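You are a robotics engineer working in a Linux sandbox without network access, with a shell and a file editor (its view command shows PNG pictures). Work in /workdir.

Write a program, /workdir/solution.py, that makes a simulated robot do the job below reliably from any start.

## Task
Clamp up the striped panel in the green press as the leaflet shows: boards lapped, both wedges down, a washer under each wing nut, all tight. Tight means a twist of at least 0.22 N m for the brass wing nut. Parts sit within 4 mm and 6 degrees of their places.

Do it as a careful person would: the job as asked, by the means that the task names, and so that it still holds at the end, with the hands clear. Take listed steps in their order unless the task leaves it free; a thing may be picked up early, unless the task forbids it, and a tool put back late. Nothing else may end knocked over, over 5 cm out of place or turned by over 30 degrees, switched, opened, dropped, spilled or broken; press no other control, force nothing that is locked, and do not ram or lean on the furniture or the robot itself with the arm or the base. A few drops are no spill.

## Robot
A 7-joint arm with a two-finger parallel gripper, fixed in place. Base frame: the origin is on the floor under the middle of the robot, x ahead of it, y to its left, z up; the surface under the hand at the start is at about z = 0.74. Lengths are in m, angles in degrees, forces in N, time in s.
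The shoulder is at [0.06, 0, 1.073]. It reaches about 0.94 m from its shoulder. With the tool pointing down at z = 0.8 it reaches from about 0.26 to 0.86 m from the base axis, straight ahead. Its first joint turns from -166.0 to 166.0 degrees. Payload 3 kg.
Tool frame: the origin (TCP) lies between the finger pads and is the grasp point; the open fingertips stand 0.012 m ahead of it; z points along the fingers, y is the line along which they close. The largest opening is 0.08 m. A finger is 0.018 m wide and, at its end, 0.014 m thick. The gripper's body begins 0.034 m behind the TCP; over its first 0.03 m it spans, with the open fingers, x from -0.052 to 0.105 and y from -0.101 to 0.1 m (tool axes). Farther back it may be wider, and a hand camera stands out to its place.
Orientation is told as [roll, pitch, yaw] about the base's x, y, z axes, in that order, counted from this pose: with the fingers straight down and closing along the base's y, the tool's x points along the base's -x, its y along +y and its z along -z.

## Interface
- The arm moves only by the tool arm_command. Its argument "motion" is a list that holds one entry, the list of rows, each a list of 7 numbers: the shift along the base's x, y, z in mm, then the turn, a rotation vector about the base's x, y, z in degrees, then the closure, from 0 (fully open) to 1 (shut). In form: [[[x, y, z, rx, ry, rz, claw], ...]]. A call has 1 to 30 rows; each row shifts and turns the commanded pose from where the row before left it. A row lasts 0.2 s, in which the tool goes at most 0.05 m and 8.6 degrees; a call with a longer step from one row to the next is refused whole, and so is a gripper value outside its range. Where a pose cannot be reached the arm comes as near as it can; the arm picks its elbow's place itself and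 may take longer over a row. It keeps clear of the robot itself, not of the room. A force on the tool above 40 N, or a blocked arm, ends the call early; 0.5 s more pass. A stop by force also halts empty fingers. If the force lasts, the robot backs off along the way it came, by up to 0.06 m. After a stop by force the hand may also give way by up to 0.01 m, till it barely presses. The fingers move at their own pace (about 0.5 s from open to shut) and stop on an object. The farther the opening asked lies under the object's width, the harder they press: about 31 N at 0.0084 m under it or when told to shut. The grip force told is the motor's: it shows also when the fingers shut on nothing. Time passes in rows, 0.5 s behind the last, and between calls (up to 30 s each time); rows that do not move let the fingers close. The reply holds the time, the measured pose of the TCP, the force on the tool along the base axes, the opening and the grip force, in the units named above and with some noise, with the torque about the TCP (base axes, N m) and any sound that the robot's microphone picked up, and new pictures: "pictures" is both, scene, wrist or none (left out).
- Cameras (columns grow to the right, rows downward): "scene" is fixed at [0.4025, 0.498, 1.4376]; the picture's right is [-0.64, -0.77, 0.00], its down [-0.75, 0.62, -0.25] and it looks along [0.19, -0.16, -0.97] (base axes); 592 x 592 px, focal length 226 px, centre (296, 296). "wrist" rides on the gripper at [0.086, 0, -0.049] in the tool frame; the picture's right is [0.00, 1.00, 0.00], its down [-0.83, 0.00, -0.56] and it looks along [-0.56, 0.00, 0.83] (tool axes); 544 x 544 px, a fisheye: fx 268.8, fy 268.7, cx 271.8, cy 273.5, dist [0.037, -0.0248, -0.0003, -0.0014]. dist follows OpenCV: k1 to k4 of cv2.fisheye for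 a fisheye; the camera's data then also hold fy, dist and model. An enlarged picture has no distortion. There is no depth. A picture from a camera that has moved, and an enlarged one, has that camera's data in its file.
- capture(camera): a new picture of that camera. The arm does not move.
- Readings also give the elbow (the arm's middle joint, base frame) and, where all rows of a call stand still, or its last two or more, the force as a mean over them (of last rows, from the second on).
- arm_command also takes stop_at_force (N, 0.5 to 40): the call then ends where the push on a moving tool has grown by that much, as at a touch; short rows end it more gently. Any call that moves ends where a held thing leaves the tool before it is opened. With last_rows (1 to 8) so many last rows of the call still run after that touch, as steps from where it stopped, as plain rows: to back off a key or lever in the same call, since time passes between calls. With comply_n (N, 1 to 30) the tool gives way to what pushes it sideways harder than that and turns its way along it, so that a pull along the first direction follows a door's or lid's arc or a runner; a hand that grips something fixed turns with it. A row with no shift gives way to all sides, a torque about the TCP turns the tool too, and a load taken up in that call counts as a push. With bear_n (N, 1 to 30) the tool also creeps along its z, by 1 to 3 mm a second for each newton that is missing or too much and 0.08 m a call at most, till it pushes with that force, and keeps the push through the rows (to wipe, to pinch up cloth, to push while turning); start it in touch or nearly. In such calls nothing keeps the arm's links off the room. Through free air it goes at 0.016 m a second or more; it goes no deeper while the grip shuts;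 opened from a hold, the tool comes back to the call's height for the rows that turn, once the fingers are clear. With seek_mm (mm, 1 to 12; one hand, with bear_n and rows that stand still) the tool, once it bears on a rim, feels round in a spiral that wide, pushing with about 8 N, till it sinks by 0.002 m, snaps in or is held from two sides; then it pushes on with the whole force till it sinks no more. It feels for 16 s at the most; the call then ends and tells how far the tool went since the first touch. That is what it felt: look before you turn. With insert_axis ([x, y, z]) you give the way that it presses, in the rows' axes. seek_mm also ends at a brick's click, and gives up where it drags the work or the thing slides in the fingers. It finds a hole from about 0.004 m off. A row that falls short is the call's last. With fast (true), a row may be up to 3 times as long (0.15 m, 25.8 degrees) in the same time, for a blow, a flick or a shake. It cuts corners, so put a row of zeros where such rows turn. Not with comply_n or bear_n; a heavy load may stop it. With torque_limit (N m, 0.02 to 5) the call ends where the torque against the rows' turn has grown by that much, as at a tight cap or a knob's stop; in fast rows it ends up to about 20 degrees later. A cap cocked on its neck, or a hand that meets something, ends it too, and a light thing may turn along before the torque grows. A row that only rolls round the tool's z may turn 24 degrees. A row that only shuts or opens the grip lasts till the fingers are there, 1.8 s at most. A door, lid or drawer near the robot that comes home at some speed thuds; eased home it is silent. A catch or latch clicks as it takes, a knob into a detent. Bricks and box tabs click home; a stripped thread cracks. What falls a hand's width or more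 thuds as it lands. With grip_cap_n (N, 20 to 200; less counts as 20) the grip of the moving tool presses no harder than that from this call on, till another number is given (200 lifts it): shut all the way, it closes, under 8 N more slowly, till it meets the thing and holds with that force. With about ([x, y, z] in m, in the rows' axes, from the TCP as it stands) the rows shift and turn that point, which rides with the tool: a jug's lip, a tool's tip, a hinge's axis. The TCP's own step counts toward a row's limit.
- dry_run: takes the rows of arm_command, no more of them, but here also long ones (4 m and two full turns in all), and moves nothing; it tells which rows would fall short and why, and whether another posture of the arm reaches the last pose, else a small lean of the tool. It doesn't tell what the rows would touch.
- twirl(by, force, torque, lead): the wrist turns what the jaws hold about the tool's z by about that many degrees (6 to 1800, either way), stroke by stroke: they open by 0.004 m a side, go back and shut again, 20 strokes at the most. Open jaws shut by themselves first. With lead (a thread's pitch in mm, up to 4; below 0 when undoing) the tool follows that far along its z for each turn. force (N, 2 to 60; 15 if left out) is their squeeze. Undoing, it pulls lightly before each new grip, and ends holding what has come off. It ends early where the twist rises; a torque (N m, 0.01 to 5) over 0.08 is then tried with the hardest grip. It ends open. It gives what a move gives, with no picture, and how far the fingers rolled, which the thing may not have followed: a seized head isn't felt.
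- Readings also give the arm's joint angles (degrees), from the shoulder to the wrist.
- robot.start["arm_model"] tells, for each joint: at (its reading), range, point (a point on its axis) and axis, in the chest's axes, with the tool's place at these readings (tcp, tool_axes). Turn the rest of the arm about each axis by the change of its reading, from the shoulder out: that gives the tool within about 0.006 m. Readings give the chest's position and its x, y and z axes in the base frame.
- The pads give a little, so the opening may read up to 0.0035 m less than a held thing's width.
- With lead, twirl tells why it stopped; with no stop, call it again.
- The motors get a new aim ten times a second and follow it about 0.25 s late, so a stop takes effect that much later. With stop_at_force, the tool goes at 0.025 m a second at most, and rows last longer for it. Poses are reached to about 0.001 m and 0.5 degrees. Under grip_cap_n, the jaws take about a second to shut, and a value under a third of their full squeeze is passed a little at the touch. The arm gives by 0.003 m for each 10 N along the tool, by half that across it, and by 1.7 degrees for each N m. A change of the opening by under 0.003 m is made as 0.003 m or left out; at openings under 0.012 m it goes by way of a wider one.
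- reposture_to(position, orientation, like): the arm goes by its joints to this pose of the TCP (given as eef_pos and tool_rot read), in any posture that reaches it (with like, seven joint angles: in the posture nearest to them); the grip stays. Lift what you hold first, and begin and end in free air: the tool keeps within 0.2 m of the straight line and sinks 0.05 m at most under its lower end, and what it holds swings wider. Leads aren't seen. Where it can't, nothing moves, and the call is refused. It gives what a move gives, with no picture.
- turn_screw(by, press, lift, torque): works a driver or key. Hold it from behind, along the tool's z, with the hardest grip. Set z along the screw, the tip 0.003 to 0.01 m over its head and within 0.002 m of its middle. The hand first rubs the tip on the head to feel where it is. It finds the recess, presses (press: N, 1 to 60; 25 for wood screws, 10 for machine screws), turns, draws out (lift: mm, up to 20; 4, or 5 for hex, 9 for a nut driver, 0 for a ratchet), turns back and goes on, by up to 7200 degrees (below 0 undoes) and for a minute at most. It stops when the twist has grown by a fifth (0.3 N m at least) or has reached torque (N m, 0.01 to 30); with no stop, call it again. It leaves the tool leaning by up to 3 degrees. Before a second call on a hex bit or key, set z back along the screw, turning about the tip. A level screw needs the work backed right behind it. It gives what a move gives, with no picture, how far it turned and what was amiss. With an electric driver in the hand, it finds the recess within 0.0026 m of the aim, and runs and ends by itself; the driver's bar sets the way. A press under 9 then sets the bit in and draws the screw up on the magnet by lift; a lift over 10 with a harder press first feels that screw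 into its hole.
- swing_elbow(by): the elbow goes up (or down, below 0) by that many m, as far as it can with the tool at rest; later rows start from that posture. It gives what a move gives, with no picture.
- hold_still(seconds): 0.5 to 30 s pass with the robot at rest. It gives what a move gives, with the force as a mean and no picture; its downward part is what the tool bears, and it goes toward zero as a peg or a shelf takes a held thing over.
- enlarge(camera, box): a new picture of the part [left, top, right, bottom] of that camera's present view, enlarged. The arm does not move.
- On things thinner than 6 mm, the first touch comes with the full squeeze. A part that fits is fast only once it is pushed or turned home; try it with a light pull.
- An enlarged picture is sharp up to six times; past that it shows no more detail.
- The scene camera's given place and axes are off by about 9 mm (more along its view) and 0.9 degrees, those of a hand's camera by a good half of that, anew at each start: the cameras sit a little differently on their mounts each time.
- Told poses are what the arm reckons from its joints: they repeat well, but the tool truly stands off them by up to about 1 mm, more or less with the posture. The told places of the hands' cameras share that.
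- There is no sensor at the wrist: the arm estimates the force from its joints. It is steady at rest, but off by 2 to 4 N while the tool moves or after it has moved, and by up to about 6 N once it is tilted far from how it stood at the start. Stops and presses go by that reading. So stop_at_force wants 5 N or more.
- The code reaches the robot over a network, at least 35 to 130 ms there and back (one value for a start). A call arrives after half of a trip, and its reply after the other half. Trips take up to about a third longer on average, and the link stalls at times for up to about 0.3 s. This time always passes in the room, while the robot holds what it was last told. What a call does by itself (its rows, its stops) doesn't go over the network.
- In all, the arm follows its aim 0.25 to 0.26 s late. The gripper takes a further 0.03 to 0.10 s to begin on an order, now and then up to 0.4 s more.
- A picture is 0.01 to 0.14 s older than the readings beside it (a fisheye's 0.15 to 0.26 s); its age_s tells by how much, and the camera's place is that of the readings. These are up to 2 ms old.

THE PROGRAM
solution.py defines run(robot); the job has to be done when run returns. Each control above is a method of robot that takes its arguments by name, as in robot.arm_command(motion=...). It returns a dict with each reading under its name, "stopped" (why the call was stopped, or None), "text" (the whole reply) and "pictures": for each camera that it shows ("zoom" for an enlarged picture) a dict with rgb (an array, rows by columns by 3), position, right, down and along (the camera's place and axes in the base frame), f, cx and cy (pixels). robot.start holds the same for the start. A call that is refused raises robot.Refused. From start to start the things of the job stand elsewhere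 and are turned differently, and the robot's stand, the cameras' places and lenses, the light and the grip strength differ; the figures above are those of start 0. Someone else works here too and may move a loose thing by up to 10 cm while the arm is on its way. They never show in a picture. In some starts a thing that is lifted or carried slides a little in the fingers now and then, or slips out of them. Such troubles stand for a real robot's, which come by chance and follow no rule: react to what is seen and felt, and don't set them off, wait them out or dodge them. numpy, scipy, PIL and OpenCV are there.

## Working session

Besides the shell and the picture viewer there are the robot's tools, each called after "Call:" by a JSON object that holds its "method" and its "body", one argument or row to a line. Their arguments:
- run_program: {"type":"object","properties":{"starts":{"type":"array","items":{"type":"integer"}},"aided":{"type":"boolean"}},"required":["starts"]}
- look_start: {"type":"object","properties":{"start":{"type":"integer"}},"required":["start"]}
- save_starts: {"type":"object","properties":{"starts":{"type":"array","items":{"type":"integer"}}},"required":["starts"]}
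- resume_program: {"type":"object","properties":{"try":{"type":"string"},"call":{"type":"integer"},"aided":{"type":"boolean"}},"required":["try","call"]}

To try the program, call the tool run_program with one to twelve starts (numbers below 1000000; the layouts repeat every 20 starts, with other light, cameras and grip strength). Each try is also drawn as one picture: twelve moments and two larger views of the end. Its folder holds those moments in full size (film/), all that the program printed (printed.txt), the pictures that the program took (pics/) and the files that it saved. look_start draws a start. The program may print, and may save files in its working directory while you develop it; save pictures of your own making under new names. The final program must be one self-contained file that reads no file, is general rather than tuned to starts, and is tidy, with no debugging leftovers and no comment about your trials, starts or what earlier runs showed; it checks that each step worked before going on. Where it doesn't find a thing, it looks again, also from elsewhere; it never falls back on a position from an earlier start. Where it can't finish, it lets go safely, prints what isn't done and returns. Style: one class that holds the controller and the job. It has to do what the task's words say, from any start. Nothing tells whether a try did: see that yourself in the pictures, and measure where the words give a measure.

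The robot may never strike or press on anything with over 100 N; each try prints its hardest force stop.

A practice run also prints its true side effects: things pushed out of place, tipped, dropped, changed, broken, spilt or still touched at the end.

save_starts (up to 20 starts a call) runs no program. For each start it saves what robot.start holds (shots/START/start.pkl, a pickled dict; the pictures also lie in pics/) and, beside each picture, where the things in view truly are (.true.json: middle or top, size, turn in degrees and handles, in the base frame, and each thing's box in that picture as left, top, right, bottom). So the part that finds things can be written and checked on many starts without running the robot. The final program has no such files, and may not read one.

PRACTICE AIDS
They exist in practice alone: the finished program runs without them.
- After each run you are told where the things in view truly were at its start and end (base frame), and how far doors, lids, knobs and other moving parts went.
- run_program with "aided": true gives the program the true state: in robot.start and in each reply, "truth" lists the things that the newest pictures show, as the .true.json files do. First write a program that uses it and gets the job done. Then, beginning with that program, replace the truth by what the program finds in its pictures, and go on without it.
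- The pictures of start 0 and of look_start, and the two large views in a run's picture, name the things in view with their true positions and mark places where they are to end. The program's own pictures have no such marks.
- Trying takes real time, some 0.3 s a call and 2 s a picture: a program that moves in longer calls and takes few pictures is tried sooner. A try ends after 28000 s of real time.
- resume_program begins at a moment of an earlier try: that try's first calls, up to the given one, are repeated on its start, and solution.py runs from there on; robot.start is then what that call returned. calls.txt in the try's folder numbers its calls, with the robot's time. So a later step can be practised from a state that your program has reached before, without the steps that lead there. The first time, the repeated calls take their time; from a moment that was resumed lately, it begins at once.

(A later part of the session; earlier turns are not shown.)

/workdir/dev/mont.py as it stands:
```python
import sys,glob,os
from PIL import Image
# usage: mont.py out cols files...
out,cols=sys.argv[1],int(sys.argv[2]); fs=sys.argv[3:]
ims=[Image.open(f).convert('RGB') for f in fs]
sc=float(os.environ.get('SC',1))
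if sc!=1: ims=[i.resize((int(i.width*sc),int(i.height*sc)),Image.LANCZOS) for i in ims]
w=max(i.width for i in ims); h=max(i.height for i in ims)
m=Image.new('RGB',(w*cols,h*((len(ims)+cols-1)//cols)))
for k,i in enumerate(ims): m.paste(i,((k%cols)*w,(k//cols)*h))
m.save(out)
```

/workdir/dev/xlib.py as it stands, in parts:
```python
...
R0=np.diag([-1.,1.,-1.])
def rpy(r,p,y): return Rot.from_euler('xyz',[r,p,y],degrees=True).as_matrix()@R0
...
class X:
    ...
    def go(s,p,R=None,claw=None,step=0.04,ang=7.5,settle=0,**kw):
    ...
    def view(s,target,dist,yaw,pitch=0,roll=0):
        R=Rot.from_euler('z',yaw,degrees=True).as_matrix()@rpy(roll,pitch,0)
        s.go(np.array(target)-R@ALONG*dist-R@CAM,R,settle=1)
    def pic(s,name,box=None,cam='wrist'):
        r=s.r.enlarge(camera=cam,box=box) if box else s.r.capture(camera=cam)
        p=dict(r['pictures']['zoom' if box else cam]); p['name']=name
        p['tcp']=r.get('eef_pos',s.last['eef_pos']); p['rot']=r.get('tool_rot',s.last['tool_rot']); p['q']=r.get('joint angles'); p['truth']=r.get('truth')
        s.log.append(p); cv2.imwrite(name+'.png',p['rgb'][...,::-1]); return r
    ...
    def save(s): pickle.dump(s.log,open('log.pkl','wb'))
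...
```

View /tmp/a.png

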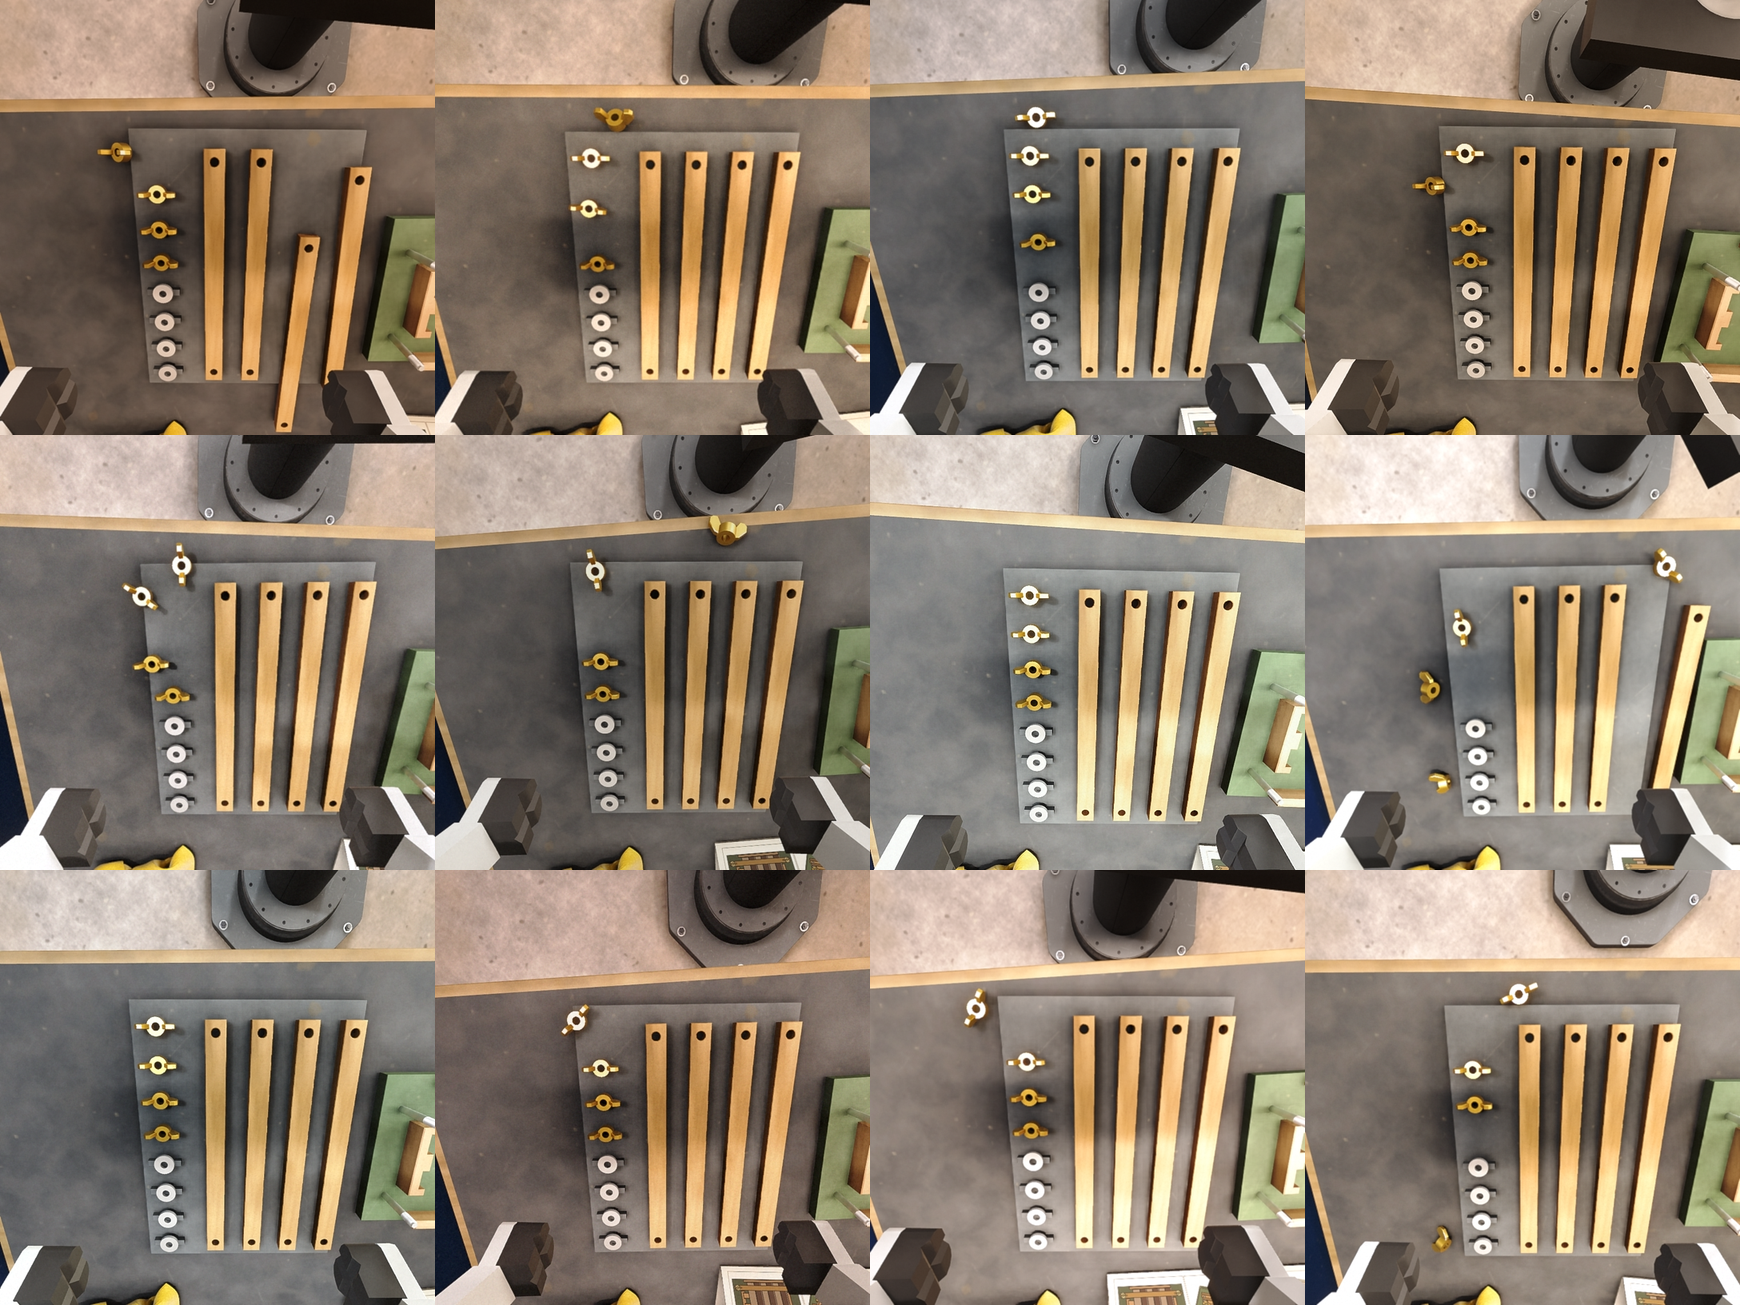

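View /tmp/b.png

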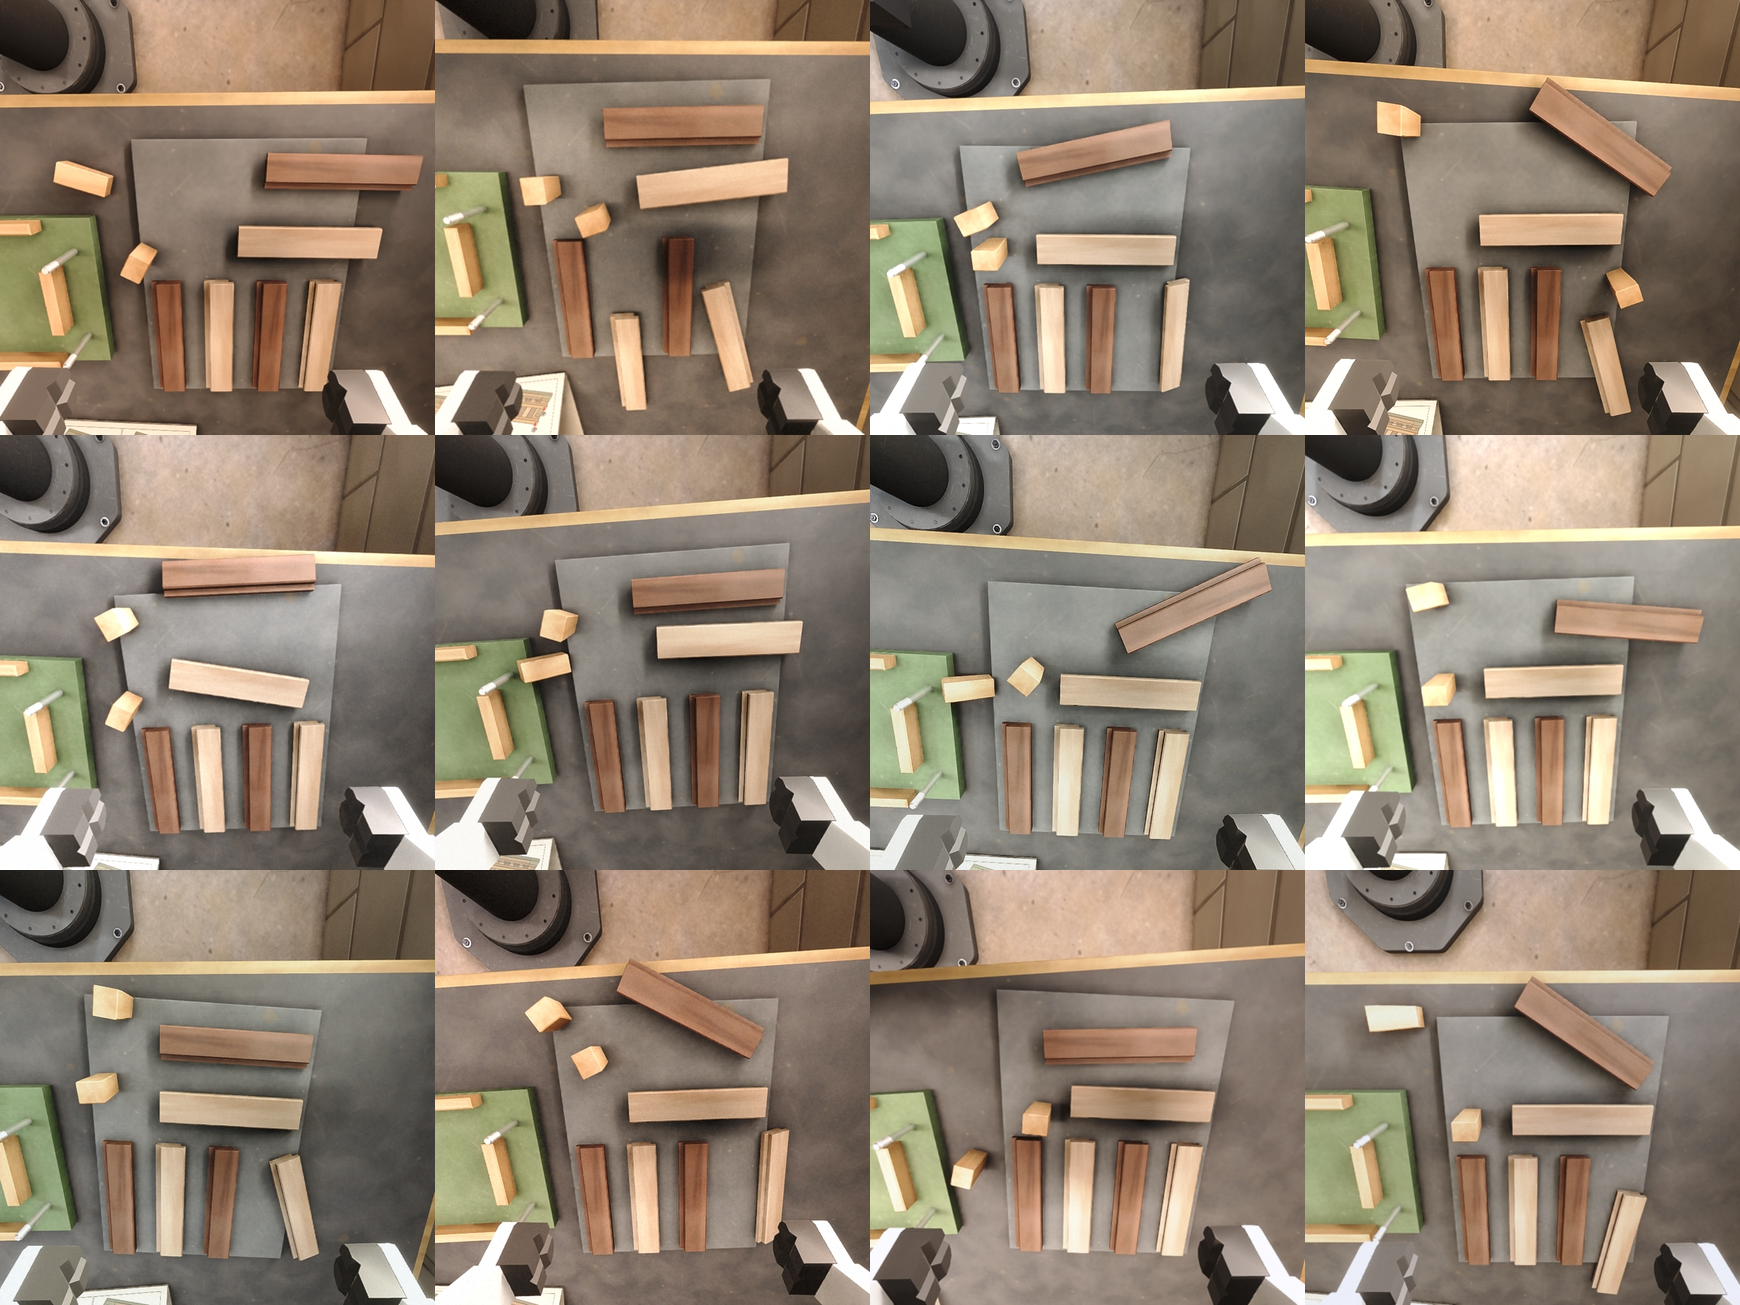

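Call:
{"method": "save_starts", "body": {
  "starts": [21,26,27,33,46,1001]
}}

```text
shots/21: start.pkl, pics/000_scene.true.json, pics/000_wrist.true.json
shots/26: start.pkl, pics/000_scene.true.json, pics/000_wrist.true.json
shots/27: start.pkl, pics/000_scene.true.json, pics/000_wrist.true.json
shots/33: start.pkl, pics/000_scene.true.json, pics/000_wrist.true.json
shots/46: start.pkl, pics/000_scene.true.json, pics/000_wrist.true.json
shots/1001: start.pkl, pics/000_scene.true.json, pics/000_wrist.true.json
```

```bash
cd /workdir; python3 -c "
import json
for s in [1,21,1001,6,26,46,7,27,13,33]:
    T={}
    for c in ['scene','wrist']:
        for t in json.load(open(f'shots/{s}/pics/000_{c}.true.json'))['things']:
            T[(t['name'],tuple(t['centre']))]=t
    print(s,'; '.join(f\"{''.join(w[0] for w in t['name'].split())} {t['centre'][0]:.3f},{t['centre'][1]:.3f},{t['centre'][2]:.3f} {t['yaw']:.0f}\"+(f\" T{t['tilt']}\" if t['tilt'] else '') for t in list(T.values())[5:9]))
"
cat dev/xlib.py > solution.py; cat >> solution.py <<'EOF'
def run(robot):
    x=X(robot)
    c=np.array([0.53,0.245,0.765])
    a=np.radians(7); u=np.array([np.cos(a),np.sin(a),0]); v=np.array([-u[1],u[0],0])
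    k=0
    for yaw,pitch,d in ((0,34,.33),(0,0,.33),(-70,0,.33),(90,0,.33),(180,10,.36)):
        x.view(c,d,yaw,pitch=pitch); x.pic(f'P{k}',[132,110,412,390]); k+=1
    x.go(x.p+[0,0,0.02])
    for e in (-1,1):
        t=c+e*0.115*v+[0,0,0.02]
        for yaw,pitch,d in ((97,0,.2),(7,30,.2),(7,-15,.2),(-83,0,.2)):
            x.view(t,d,yaw,pitch=pitch); x.at(f'E{k}',t,0.17); k+=1
    w=np.array([0.328,0.44,0.774])
    x.go(x.p+[0,0,0.05])
    for yaw,pitch in ((0,34),(-30,-15),(50,-20),(120,-20),(200,-20)):
        x.view(w,0.2,yaw,pitch=pitch); x.at(f'W{k}',w,0.12); k+=1
    b=np.array([0.46,0.5,0.755])
    x.go(x.p+[0,0,0.1])
    for yaw,pitch in ((98,-20),(8,-25),(8,30)):
        x.view(b,0.2,yaw,pitch=pitch); x.at(f'B{k}',b,0.13); k+=1
    x.go(x.p+[0,0,0.1])
    n=np.array([0.545,-0.185,0.76])
    for yaw,pitch in ((0,34),(90,-25),(45,-20),(0,-20),(-70,-20)):
        x.view(n,0.17,yaw,pitch=pitch); x.at(f'N{k}',n,0.08); k+=1
    n=np.array([0.41,-0.10,0.76])
    for yaw,pitch in ((0,34),(60,-20),(-30,-10)):
        x.view(n,0.17,yaw,pitch=pitch); x.at(f'C{k}',n,0.1); k+=1
    x.go([0.45,0.3,1.15],rpy(0,0,0),settle=1)
    x.pic('F0',[100,300,444,460]); x.pic('F1',[120,325,200,405]); x.pic('F2',[344,325,424,405])
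    for cl in (0.5,0.75,1):
        x.go(x.p,claw=cl,settle=4); print(cl,x.last['gripper_width']); x.pic(f'G{cl}',[192,290,352,450])
    x.go([0.42,0.45,1.2],rpy(0,-80,90),claw=0,settle=1); print(x.last['text'])
    x.pic('S0',cam='scene')
    x.save()
EOF
```

```text
1 peb 0.351,0.614,0.755 4; bw 0.382,0.427,0.774 -24; bw 0.300,0.362,0.752 -104 T87; oc 0.461,0.021,0.756 6
21 peb 0.351,0.614,0.755 4; bw 0.382,0.427,0.774 -24; bw 0.300,0.362,0.752 -104 T87; oc 0.461,0.021,0.756 6
1001 peb 0.351,0.614,0.755 4; bw 0.382,0.427,0.774 -24; bw 0.300,0.363,0.752 -104 T87; oc 0.461,0.021,0.756 6
6 peb 0.456,0.466,0.755 171; bw 0.444,0.257,0.763 -95 T57; bw 0.401,0.292,0.774 -28; oc 0.452,-0.144,0.756 -11
26 peb 0.456,0.466,0.755 171; bw 0.444,0.257,0.763 -95 T57; bw 0.401,0.292,0.774 -28; oc 0.452,-0.144,0.756 -11
46 peb 0.456,0.466,0.755 171; bw 0.444,0.257,0.763 -95 T57; bw 0.401,0.292,0.774 -28; oc 0.452,-0.144,0.756 -11
7 peb 0.268,0.591,0.755 13; bw 0.273,0.475,0.774 -117; bw 0.310,0.413,0.762 -77 T61; oc 0.441,0.056,0.756 15
27 peb 0.268,0.591,0.755 13; bw 0.273,0.475,0.774 -117; bw 0.310,0.413,0.762 -77 T61; oc 0.441,0.056,0.756 15
13 peb 0.416,0.467,0.755 -1; bw 0.414,0.278,0.751 -163 T90; bw 0.270,0.369,0.751 85 T90; oc 0.461,-0.127,0.756 4
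33 peb 0.416,0.467,0.755 -1; bw 0.414,0.278,0.751 -163 T90; bw 0.270,0.369,0.751 85 T90; oc 0.461,-0.127,0.756 4
```

Call:
{"method": "run_program", "body": {
  "starts": [0]
}}

```text
start 0: the program ran to its end; ended at 114 s after 74 calls; force stops 0; side effects: none; picture: runs/007_start0/film.png
truly, at the start (base frame, m): walnut edge board middle [0.543, 0.47, 0.755], turned -82.0 degrees; pale lapped board middle [0.517, 0.66, 0.755], turned -82.0 degrees; walnut lapped board middle [0.288, 0.632, 0.755], turned -1.0 degrees; pale lapped board middle [0.534, 0.534, 0.755], turned -82.0 degrees; walnut lapped board middle [0.525, 0.597, 0.755], turned -82.0 degrees; pale edge board middle [0.398, 0.583, 0.755], turned 8.0 degrees; beech wedge middle [0.335, 0.464, 0.774], turned -123.0 degrees; beech wedge middle [0.321, 0.414, 0.774], turned 31.0 degrees; oak caul middle [0.536, 0.021, 0.756], turned 2.0 degrees; thick washer middle [0.564, -0.184, 0.758], turned -88.0 degrees; oak caul middle [0.538, -0.027, 0.756], turned 2.0 degrees; thick washer middle [0.604, -0.182, 0.758], turned -88.0 degrees; oak caul middle [0.54, -0.075, 0.756], turned 2.0 degrees; thick washer middle [0.643, -0.18, 0.758], turned -88.0 degrees; oak caul middle [0.542, -0.123, 0.756], turned 2.0 degrees; thick washer middle [0.683, -0.179, 0.758], turned -88.0 degrees
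truly, at the end (base frame, m): walnut edge board middle [0.543, 0.47, 0.755], turned -82.0 degrees; pale lapped board middle [0.517, 0.66, 0.755], turned -82.0 degrees; walnut lapped board middle [0.288, 0.632, 0.755], turned -1.0 degrees; pale lapped board middle [0.534, 0.534, 0.755], turned -82.0 degrees; walnut lapped board middle [0.525, 0.597, 0.755], turned -82.0 degrees; pale edge board middle [0.398, 0.583, 0.755], turned 8.0 degrees; beech wedge middle [0.335, 0.464, 0.774], turned -123.0 degrees; beech wedge middle [0.321, 0.414, 0.774], turned 31.0 degrees; thick washer middle [0.643, -0.18, 0.758], turned -88.0 degrees; thick washer middle [0.683, -0.179, 0.758], turned -88.0 degrees
0.5 0.0399
0.75 0.0199
1 0.0
time_s: 113.8
eef_pos: [0.4182, 0.448, 1.1979]
tool_rot: [-0.5, -79.9, 90.2]
force: [3.2, 0.2, -1.6]
ft_torque: [0.42, 0.53, 0.17]
gripper_width: 0.08
gripper_force: 0.0
joint angles: [48.9, -13.9, -6.4, 133.7, 103.1, 47.2, -121.7]
elbow: [0.0689, -0.003, 1.399]
joints allow a turn about the tool's z of: [240.0, -80.0]
chest position: [0.0, 0.0001, 1.073]
chest axes: [[1.0, 0.0, 0.0], [0.0, 1.0, 0.0], [0.0, 0.0, 1.0]]
```

```bash
cd /workdir/runs/007_start0; python3 ../../dev/mont.py /tmp/a.png 3 F0.png F1.png G0.5.png G0.75.png G1.png S0.png
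```

```text
(no output)
```

View /tmp/a.png

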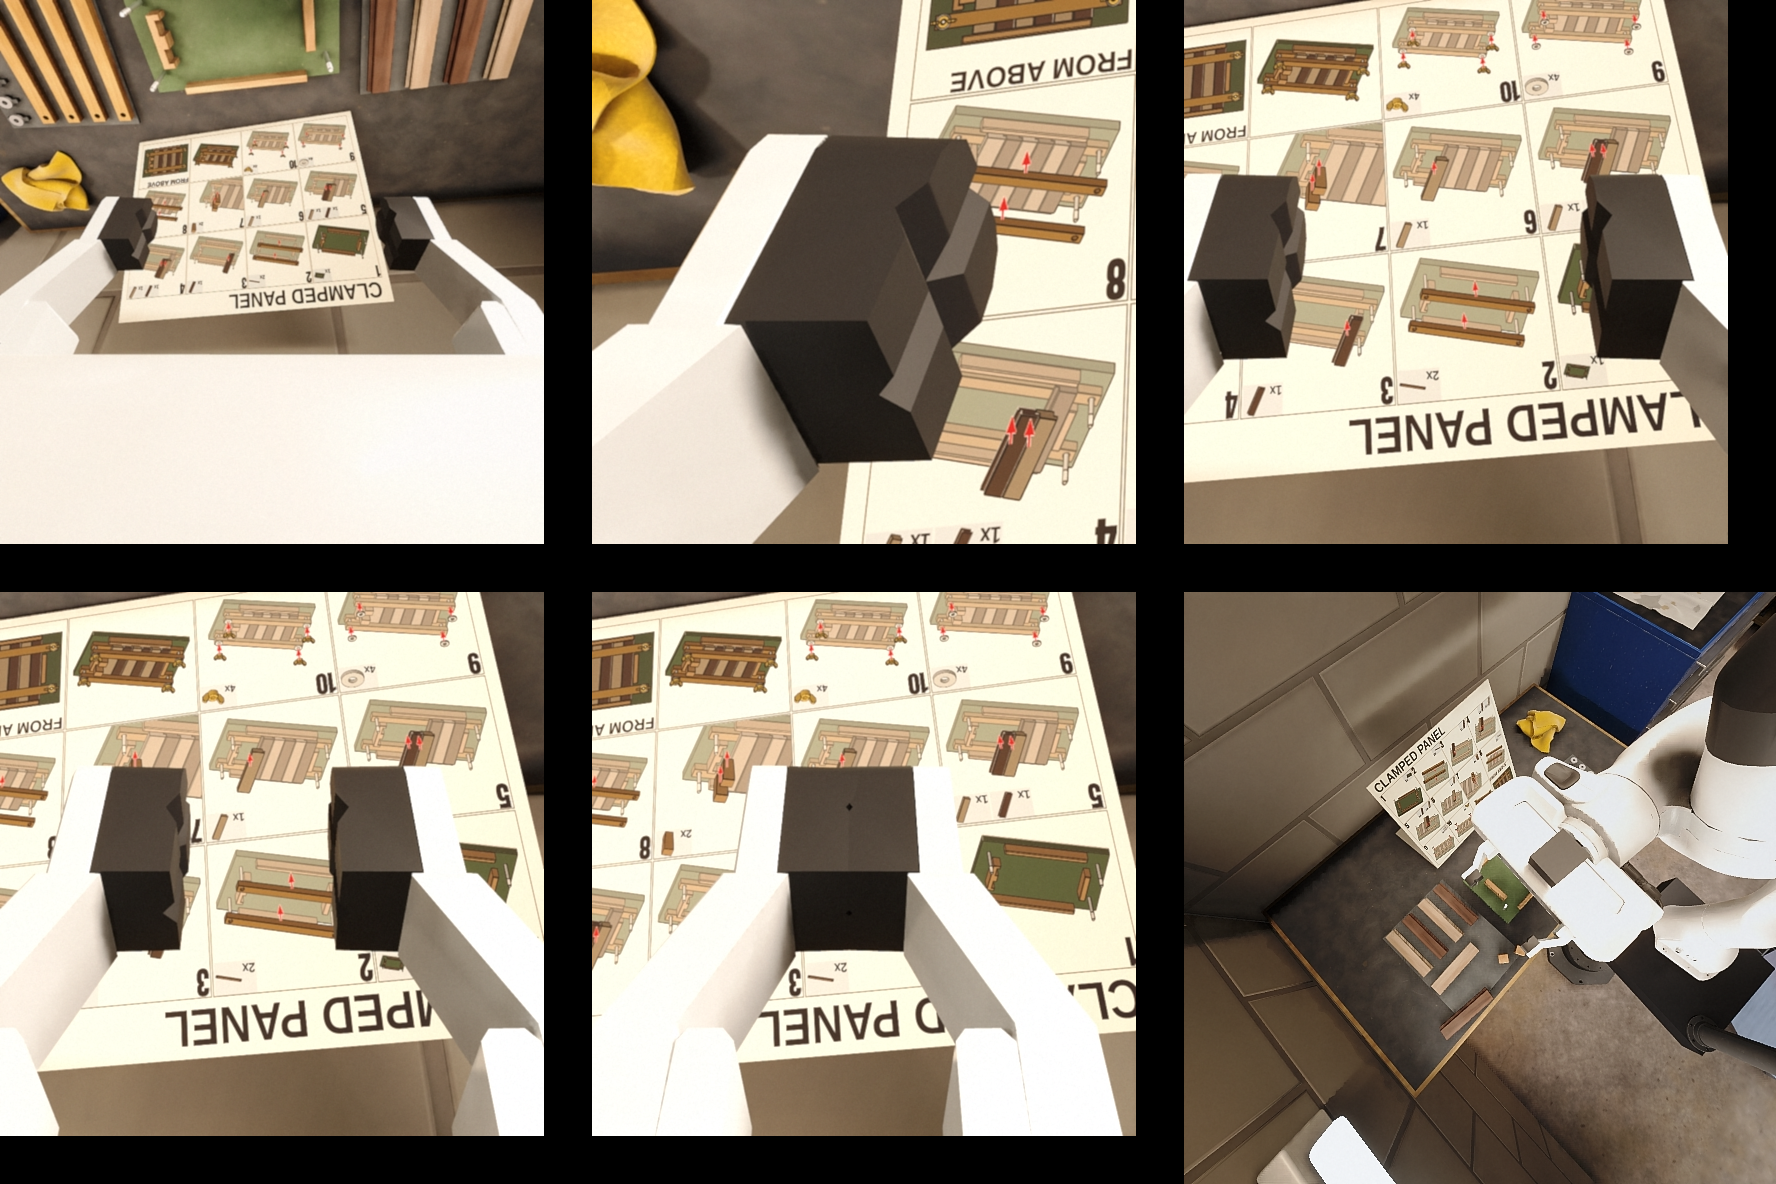

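```bash
cd /workdir
cat > dev/meas.py <<'EOF'
import numpy as np, cv2, pickle
from scipy.spatial import ConvexHull
from scipy.spatial.transform import Rotation as Rot
from scipy.optimize import least_squares
def rv(w): return Rot.from_rotvec(w).as_matrix()
def box(x0,x1,y0,y1,z0,z1,c=0):
    if not c: return np.array([[x,y,z] for x in(x0,x1) for y in(y0,y1) for z in(z0,z1)],float)
    P=[]
    for x,sx in((x0,1),(x1,-1)):
        for y,sy in((y0,1),(y1,-1)):
            for z,sz in((z0,1),(z1,-1)):
                P+=[[x,y+sy*c,z+sz*c],[x+sx*c,y,z+sz*c],[x+sx*c,y+sy*c,z]]
    return np.array(P,float)
def lathe(prof,x=0,y=0,n=24):
    a=np.arange(n)*2*np.pi/n
    return np.vstack([np.c_[x+r*np.cos(a),y+r*np.sin(a),np.full(n,z)] for r,z in prof])
def topo(V):
    h=ConvexHull(V); eq=h.equations; E=[]
    for i,s in enumerate(h.simplices):
        for k,j in enumerate(h.neighbors[i]):
            if j>i and eq[i,:3]@eq[j,:3]<0.99999:
                a,b=np.delete(s,k); E.append((a,b,i,j))
    return eq,np.array(E)
class Pic:
    def __init__(s,p):
        s.p=p; s.rgb=p['rgb']; s.name=p.get('name')
        R=np.array([p['right'],p['down'],p['along']],float).T; u,_,vt=np.linalg.svd(R); s.R0=u@vt; s.c0=np.array(p['position'],float)
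        f=np.sqrt(cv2.GaussianBlur(s.rgb.astype(np.float32),(0,0),0.7)+4)
        s.feat=np.dstack([f.mean(2)*0.7,(f[...,0]-f[...,2])*1.5,(f[...,1]-f[...,0]*.5-f[...,2]*.5)*2.5])
    def cam(s,he): return s.c0+s.R0@he[:3],s.R0@rv(he[3:6])
    def proj(s,P,he):
        c,R=s.cam(he); q=(P-c)@R
        return q[:,:2]/q[:,2:]*s.p['f']+[s.p['cx']-.5,s.p['cy']-.5]
    def ray(s,u,he):
        c,R=s.cam(he); d=R@np.array([(u[0]+.5-s.p['cx'])/s.p['f'],(u[1]+.5-s.p['cy'])/s.p['f'],1]); return c,d
    def plane(s,u,z,he):
        c,d=s.ray(u,he); return c+d*(z-c[2])/d[2]
def hidden(P,c,eqs,shr=1e-4):
    out=np.zeros(len(P),bool); d=c-P; L=np.linalg.norm(d,axis=1,keepdims=True); d=d/L
    for eq in eqs:
        a=P@eq[:,:3].T+eq[:,3]+shr; b=d@eq[:,:3].T
        with np.errstate(all='ignore'): t=-a/b
        t0=np.where(b<0,t,-1e9).max(1); t1=np.where(b>0,t,1e9).min(1)
        out|=(np.maximum(t0,0)<t1)
    return out
def samples(pieces,pic,he,step,crease=(),curves=()):
    c,R=pic.cam(he); T=[topo(V) for V in pieces]; S=[]; off=0; ALL=np.vstack(pieces)
    for k,(V,(eq,E)) in enumerate(zip(pieces,T)):
        fr=eq[:,:3]@c+eq[:,3]>0
        use=fr[E[:,2]]!=fr[E[:,3]]
        if k in crease: use|=fr[E[:,2]]&((eq[E[:,2],:3]*eq[E[:,3],:3]).sum(1)<0.8)
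        L=[]
        if k in curves: L=[(a,(a+1)%(len(V)//2),.5) for a in range(len(V)//2)]
        else:
          for a,b,_,_ in E[use]:
            l=np.linalg.norm(V[a]-V[b]); n=int(l/step+0.75)
            L+=[(a,b,(i+.5)/n) for i in range(n)]
        if L:
            L=np.array(L); a,b=L[:,0].astype(int),L[:,1].astype(int); P=V[a]+(V[b]-V[a])*L[:,2:]
            ok=~hidden(P,c,[t[0] for j,t in enumerate(T) if j!=k and j not in curves])
            if k not in curves:
              for j,t in enumerate(T):
                if j!=k and j not in curves and j!=0*-1+samples.ground: ok&=(P@t[0][:,:3].T+t[0][:,3]).max(1)>3e-4
            S.append((L+[off,off,0])[ok])
        off+=len(V)
    S=np.vstack(S); a,b=S[:,0].astype(int),S[:,1].astype(int)
    u=pic.proj(ALL[a]+(ALL[b]-ALL[a])*S[:,2:],he); t=pic.proj(ALL[b],he)-pic.proj(ALL[a],he); t/=np.linalg.norm(t,axis=1,keepdims=True)
    ok=(u>6).all(1)&(u<537).all(1)
    return a[ok],b[ok],S[ok,2:],u[ok],np.c_[-t[:,1],t[:,0]][ok]
samples.ground=-1
def search(pic,u,n,r):
    k=np.arange(-r-1,r+1.01,0.5); t=np.c_[n[:,1],-n[:,0]]; pr=0
    for o in(-1.5,0,1.5):
        m=(u[:,None]+n[:,None]*k[None,:,None]+o*t[:,None]).astype(np.float32)
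        pr=pr+cv2.remap(pic.feat,m[...,0],m[...,1],cv2.INTER_LINEAR,borderMode=cv2.BORDER_REPLICATE)/3
    g=np.linalg.norm(pr[:,2:]-pr[:,:-2],axis=2); k=k[1:-1]
    pk=(g[:,1:-1]>=g[:,2:])&(g[:,1:-1]>=g[:,:-2])
    sc=np.where(pk,g[:,1:-1]*np.exp(-.5*(k[1:-1]/r*1.3)**2),0); j=sc.argmax(1)+1; i=np.arange(len(u))
    a,b,c=g[i,j-1],g[i,j],g[i,j+1]; d=k[j]+.5*.5*(a-c)/np.minimum(a-2*b+c,-1e-6)
    return d,np.where(sc.max(1)>0,b,0)
def fit(model,par,free,pics,he,radii,step=0.003,fithe=False,crease=(),curves=(),show=None,slack=0):
    par=dict(par); he=he.copy(); sl=np.zeros((len(pics),6))
    for r in radii:
        pcs=model(par); O=[]
        for i,p in enumerate(pics):
            a,b,f,u,n=samples(pcs,p,he+sl[i],step,crease,curves); d,g=search(p,u,n,r); ok=g>0.25
            O.append((a[ok],b[ok],f[ok],(u+n*d[:,None])[ok],n[ok],np.minimum(g[ok],1)))
        def unpack(x):
            q=dict(par)
            for k,v in zip(free,x): q[k]=par[k]+v
            h=he+x[len(free):len(free)+6]*1e-3 if fithe else he
            s=sl+x[-6*len(pics):].reshape(-1,6)*1e-3 if slack else sl
            return q,h,s
        def res(x):
            q,h,s=unpack(x); V=np.vstack(model(q))
            return np.concatenate([((p.proj(V[a]+(V[b]-V[a])*f,h+si)-u)*n).sum(1)*w for p,si,(a,b,f,u,n,w) in zip(pics,s,O)]+[x*0.02,(s*1e3/[1,1,1,2,2,2]).ravel()*slack])
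        x=least_squares(res,np.zeros(len(free)+6*fithe+(6*len(pics) if slack else 0)),loss='cauchy',f_scale=max(0.5,r/5),max_nfev=12).x
        e=res(x); par,he,sl=unpack(x)
        print('r',r,'med',np.median(abs(e)).round(3),len(e))
    print({k:round(par[k],2) for k in free}); print('he',(he*1e3).round(2).tolist())
    if slack: print((sl*1e3).round(2))
    if show: draw(model(par),pics,he,sl,step,crease,curves,show)
    return par,he
def draw(pcs,pics,he,sl,step,crease,curves,name,cols=3):
    ims=[]
    for i,p in enumerate(pics):
        im=p.rgb[...,::-1].copy(); u=samples(pcs,p,he+sl[i],step/2,crease,curves)[3]
        for q in u: cv2.circle(im,tuple((q*16).round().astype(int)),12,(255,0,255),-1,cv2.LINE_AA,4)
        ims.append(im)
    while len(ims)%cols: ims.append(ims[0]*0)
    cv2.imwrite(name,np.vstack([np.hstack(ims[i:i+cols]) for i in range(0,len(ims),cols)]))
def place(pcs,q):
    R=Rot.from_euler('xyz',[q.get('rx',0),q.get('ry',0),q['yaw']],degrees=True).as_matrix()
    return [(V@R.T+[q['x'],q['y'],q['z']])*1e-3 for V in pcs]
def load(run,pre): return [Pic(p) for p in pickle.load(open(f'/workdir/runs/{run}/log.pkl','rb')) if p['name'][0] in pre]
EOF
cat > /tmp/m1.py <<'EOF'
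import sys; sys.path.insert(0,'/workdir/dev')
from meas import *
p=[q for q in load('003_start0','t') if q.name=='top2'][0]; he=np.zeros(6)
def P(u,v,z): return p.plane((u-544,v),z,he)
C=np.array([P(612,160,.752),P(972,117,.752),P(998,337,.752),P(638,381,.752)]); o=C.mean(0); ex=(C[0]-C[1]); ex/=np.linalg.norm(ex); ey=np.cross([0,0,1],ex)
print(o,np.degrees(np.arctan2(ex[1],ex[0])))
def L(*a): d=P(*a)-o; return (np.array([d@ex,d@ey,d[2]])*1000).round(1)
for n,a in dict(c0=(612,160,.752),r0=(668,149,.776),r1=(914,119,.776),r2=(696,377,.776),r3=(941,346,.776),f0=(925,181,.778),f1=(954,280,.778),b0=(648,213,.778),b1=(690,316,.778),s0=(644,203,.752),s1=(658,335,.752),s2=(951,166,.752),s3=(967,297,.752),t0=(609,189,.82),t1=(629,345,.82),t2=(976,145,.82),t3=(995,299,.82)).items(): print(n,L(*a))
EOF
python3 /tmp/m1.py
```

```text
[0.50953223 0.2418188  0.752     ] -83.33744826148342
c0 [154.1 -94.6   0. ]
r0 [ 98.6 -90.8  24. ]
r1 [-99.  -91.2  24. ]
r2 [98.3 92.7 24. ]
r3 [-99.3  91.2  24. ]
f0 [-101.4  -40.9   26. ]
f1 [-115.1   39.8   26. ]
b0 [119.9 -41.7  26. ]
b1 [96.6 43.5 26. ]
s0 [131.5 -55.    0. ]
s1 [133.2  58.1   0. ]
s2 [-131.8  -55.4    0. ]
s3 [-132.4   57.     0. ]
t0 [130.1 -54.3  68. ]
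t1 [129.5  55.9  68. ]
t2 [-128.6  -54.4   68. ]
t3 [-129.3   54.2   68. ]
```

```bash
cd /workdir; cat > /tmp/m2.py <<'EOF'
import sys; sys.path.insert(0,'/workdir/dev')
from meas import *
def press(q):
    c=q['ch']
    P=[box(-q['L'],q['L'],-q['W'],q['W'],-q['H'],0,0)]
    for s in(-1,1): P.append(box(q['r0'],q['r1'],*sorted([s*q['ri'],s*q['ro']]),0,q['rh'],c))
    P.append(box(q['f0'],q['f1'],-q['fw'],q['fw'],0,q['fh'],c))
    P.append(box(q['b1'],q['b2'],-q['bw'],q['bw'],0,q['bh'],c))
    for y0,y1 in((-q['bw'],-q['so']),(-q['si'],q['si']),(q['so'],q['bw'])): P.append(box(q['b0'],q['b1']+3,y0,y1,0,q['bh'],c))
    for sx in(-1,1):
        for sy in(-1,1): P.append(lathe([(q['sr'],0),(q['sr'],q['sh']-q['tc']),(q['tr'],q['sh'])],sx*q['sx'],sy*q['sy'],32))
    return place(P,q)
if __name__=='__main__':
  par=dict(x=509.5,y=241.8,z=752,yaw=-83.3,L=154,W=94,H=12,r0=-99,r1=99,ri=82,ro=91,rh=24,f0=-115,f1=-101,fw=40,fh=26,b0=98,b1=106,b2=118,bw=42,bh=26,si=10,so=34,sr=4,sh=66,tc=2,tr=3,sx=131,sy=56,ch=0.6)
  samples.ground=0
  P=load('007_start0','P'); E=load('007_start0','E')
  par,he=fit(press,par,['x','y','z','yaw'],P,np.zeros(6),[14,10,7],step=.005,fithe=True)
  fr=[k for k in par if k not in('ch','tc','tr')]
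  par,he=fit(press,par,fr,P+E,he,[12,8,5,3],step=.004,fithe=True)
  par,he=fit(press,par,fr+['ch','tr'],P+E,he,[3,2],step=.002,fithe=True,slack=3)
  pickle.dump((par,he),open('/tmp/press.pkl','wb'))
  draw(press(par),[P[1],P[4],E[0],E[1],E[2],E[6]],he,np.zeros((6,6)),.004,(),(),'/tmp/a.png')
EOF
time python3 /tmp/m2.py
```

```text
r 14 med 0.974 2697
r 10 med 0.837 2713
r 7 med 0.824 2704
{'x': np.float64(509.17), 'y': np.float64(243.14), 'z': np.float64(757.53), 'yaw': np.float64(-83.95)}
he [3.13, -0.53, -2.4, -0.15, -4.72, 13.3]
r 12 med 0.379 5499
r 8 med 0.29 5566
r 5 med 0.276 5555
r 3 med 0.255 5539
{'x': np.float64(509.31), 'y': np.float64(243.38), 'z': np.float64(759.66), 'yaw': np.float64(-83.04), 'L': np.float64(154.92), 'W': np.float64(94.96), 'H': np.float64(17.62), 'r0': np.float64(-100.23), 'r1': np.float64(100.23), 'ri': np.float64(80.87), 'ro': np.float64(93.24), 'rh': np.float64(21.2), 'f0': np.float64(-115.45), 'f1': np.float64(-101.01), 'fw': np.float64(40.21), 'fh': np.float64(25.64), 'b0': np.float64(101.76), 'b1': np.float64(109.31), 'b2': np.float64(120.21), 'bw': np.float64(42.3), 'bh': np.float64(26.02), 'si': np.float64(10.62), 'so': np.float64(33.36), 'sr': np.float64(4.0), 'sh': np.float64(61.93), 'sx': np.float64(131.89), 'sy': np.float64(55.99)}
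he [1.5, 1.44, -7.0, 3.16, -0.08, -0.69]
r 3 med 0.149 12208
r 2 med 0.142 12167
{'x': np.float64(509.73), 'y': np.float64(243.65), 'z': np.float64(759.02), 'yaw': np.float64(-83.05), 'L': np.float64(155.05), 'W': np.float64(95.03), 'H': np.float64(17.25), 'r0': np.float64(-100.22), 'r1': np.float64(100.2), 'ri': np.float64(80.99), 'ro': np.float64(93.22), 'rh': np.float64(21.14), 'f0': np.float64(-115.52), 'f1': np.float64(-101.15), 'fw': np.float64(40.15), 'fh': np.float64(25.42), 'b0': np.float64(101.84), 'b1': np.float64(109.38), 'b2': np.float64(120.25), 'bw': np.float64(42.27), 'bh': np.float64(25.7), 'si': np.float64(10.61), 'so': np.float64(33.48), 'sr': np.float64(4.02), 'sh': np.float64(61.66), 'sx': np.float64(132.03), 'sy': np.float64(56.0), 'ch': np.float64(0.4), 'tr': np.float64(3.18)}
he [1.54, 1.03, -6.63, 2.69, 0.84, 0.22]
[[-0.16  0.02  0.14 -1.74  0.49 -1.54]
 [ 0.03 -0.64 -0.   -3.33  0.36  0.04]
 [-0.04 -0.03  0.17  0.83  0.04  0.79]
 [-0.02  0.22 -0.17  0.02 -2.04 -2.89]
 [-0.1  -0.    0.19  1.49 -2.02 -3.11]
 [ 0.17  0.07 -0.22 -0.   -3.43 -0.57]
 [-0.14 -0.03 -0.06 -2.58 -0.19  0.1 ]
 [-0.01  0.02  0.02 -0.62 -0.63  0.04]
 [ 0.09 -0.03  0.05  1.36  0.07  1.11]
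 [-0.11  0.03 -0.31  0.06 -1.58 -2.56]
 [ 0.06 -0.01 -0.07 -3.36 -0.26 -0.24]
 [ 0.23 -0.1  -0.02 -0.14  0.97 -0.07]
 [ 0.29  0.01  0.43  1.17  0.13  0.39]]
real	0m16.270s
user	0m23.708s
sys	0m0.292s
```

View /tmp/a.png

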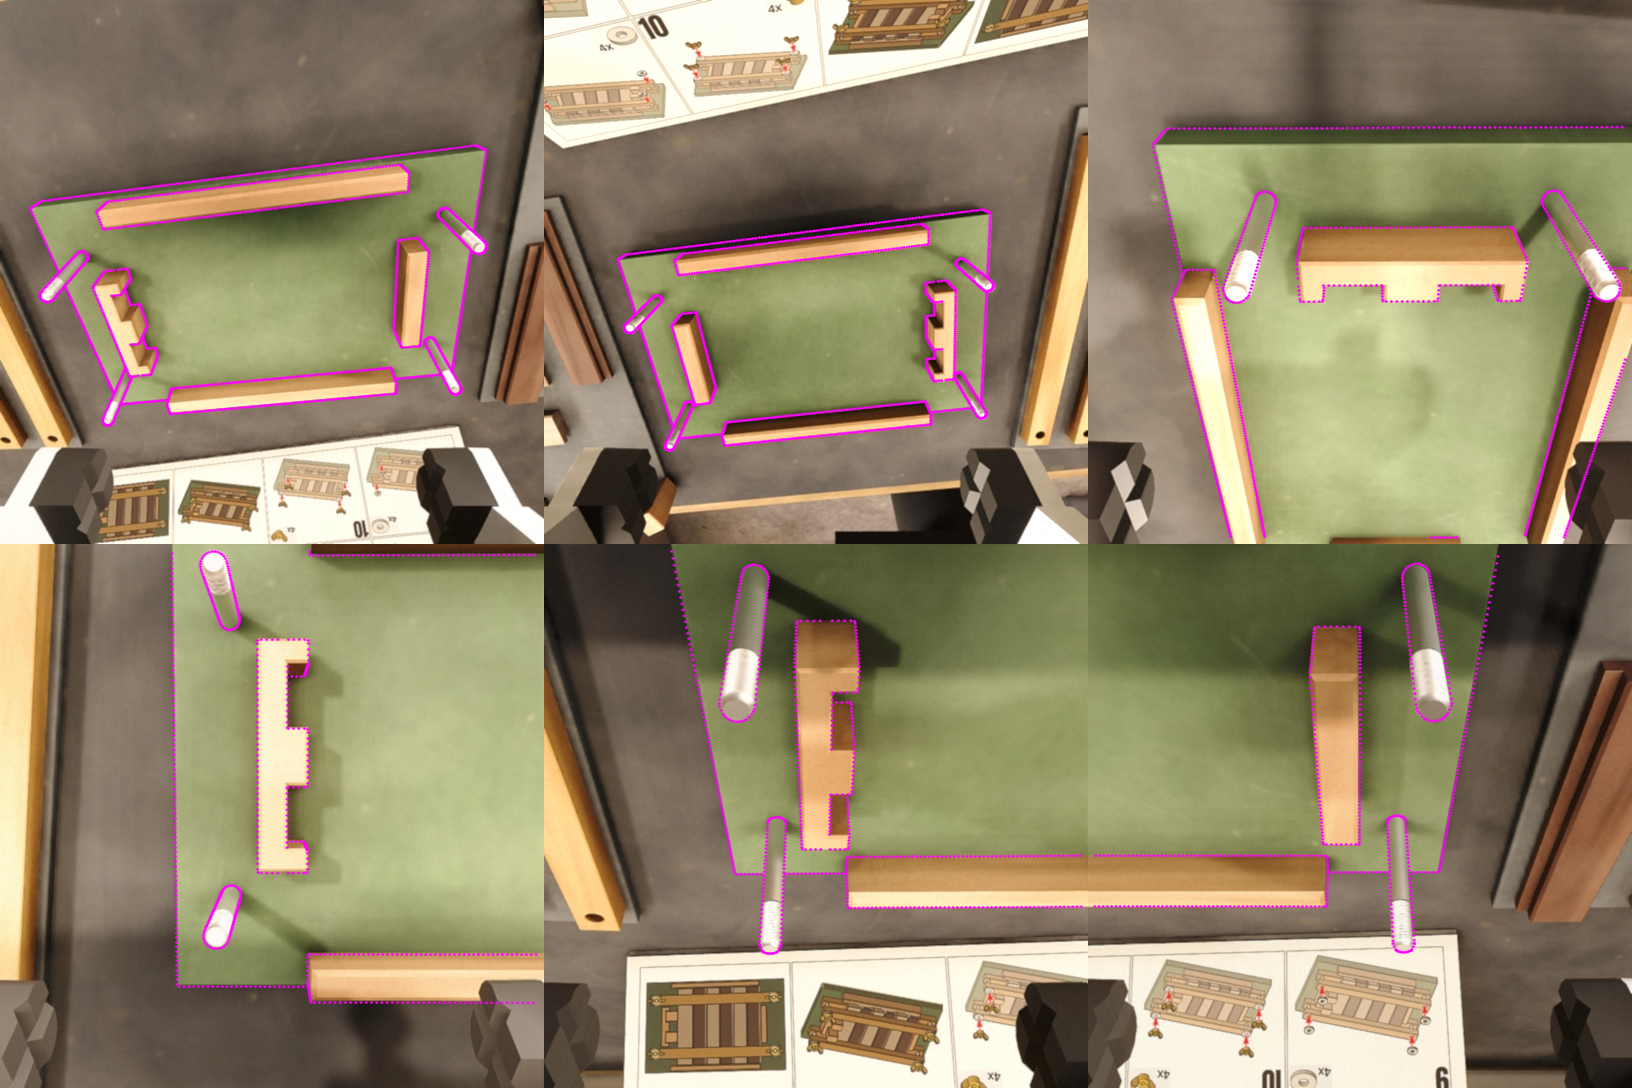

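```bash
cd /workdir; cat > /tmp/m3.py <<'EOF'
import sys; sys.path.insert(0,'/workdir/dev'); sys.path.insert(0,'/tmp')
from meas import *
par0,he=pickle.load(open('/tmp/press.pkl','rb'))
def prism(prof,y0,y1): return np.array([[x,y,z] for y in(y0,y1) for x,z in prof],float)
def wedge(q):
    V=prism([(q['a0'],-26),(q['b0'],-26),(q['b1'],q['zb']),(q['b2'],q['zt']),(q['a2'],q['zt']),(q['a1'],q['za'])],-q['w'],q['w'])
    return place([V],q)+place([V],{k:q[k+'2_'] for k in('x','y','z','yaw')})
W=load('007_start0','W')
par=dict(x=335,y=464,z=774,yaw=-123,x2_=321,y2_=414,z2_=774,yaw2_=31,a0=-11,b0=9,b1=12.5,a1=-12.5,b2=12.3,a2=-12.3,za=12,zb=12,zt=26,w=11)
par,_=fit(wedge,par,['x','y','z','x2_','y2_','z2_','a0','b0'],W,he,[16,10],step=.002)
par,_=fit(wedge,par,['x','y','z','yaw','x2_','y2_','z2_','yaw2_','a0','b0','b1','b2','a2','zb','zt','w'],W,he,[8,5,3],step=.002,slack=3,show='/tmp/a.png')
def board(q):
    c=q['c']
    return place([box(q['u0'],q['u1'],-q['L'],q['L'],q['zu'],q['zt'],c),box(q['l0'],q['l1'],-q['L'],q['L'],-7,q['zl'],c)],q)
EOF
python3 /tmp/m3.py; cd runs/007_start0; python3 ../../dev/mont.py /tmp/b.png 3 B18.png N22.png N24.png N21.png C26.png C27.png
```

```text
r 16 med 1.536 951
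r 10 med 1.275 953
{'x': np.float64(334.7), 'y': np.float64(464.4), 'z': np.float64(773.53), 'x2_': np.float64(320.48), 'y2_': np.float64(413.82), 'z2_': np.float64(773.5), 'a0': np.float64(-9.56), 'b0': np.float64(9.63)}
he [1.54, 1.03, -6.63, 2.69, 0.84, 0.22]
r 8 med 0.49 991
r 5 med 0.359 988
r 3 med 0.27 1029
{'x': np.float64(334.78), 'y': np.float64(464.79), 'z': np.float64(773.85), 'yaw': np.float64(-122.54), 'x2_': np.float64(320.96), 'y2_': np.float64(414.54), 'z2_': np.float64(773.87), 'yaw2_': np.float64(31.17), 'a0': np.float64(-10.35), 'b0': np.float64(9.96), 'b1': np.float64(11.93), 'b2': np.float64(12.48), 'a2': np.float64(-12.81), 'zb': np.float64(9.66), 'zt': np.float64(25.84), 'w': np.float64(10.37)}
he [1.54, 1.03, -6.63, 2.69, 0.84, 0.22]
[[ 3.900e+00 -2.690e+00  1.580e+00 -1.447e+01 -1.692e+01 -7.980e+00]
 [-1.100e-01 -0.000e+00 -5.100e-01 -2.000e-02  3.960e+00 -0.000e+00]
 [-3.460e+00  9.000e-01  1.750e+00  7.000e-02  1.854e+01 -8.000e-02]
 [-1.000e-02  7.000e-02  4.000e-02 -4.000e-02 -9.000e-02  1.500e-01]
 [ 1.100e-01 -2.800e-01 -1.000e-02  2.800e-01 -4.230e+00 -1.100e-01]]
```

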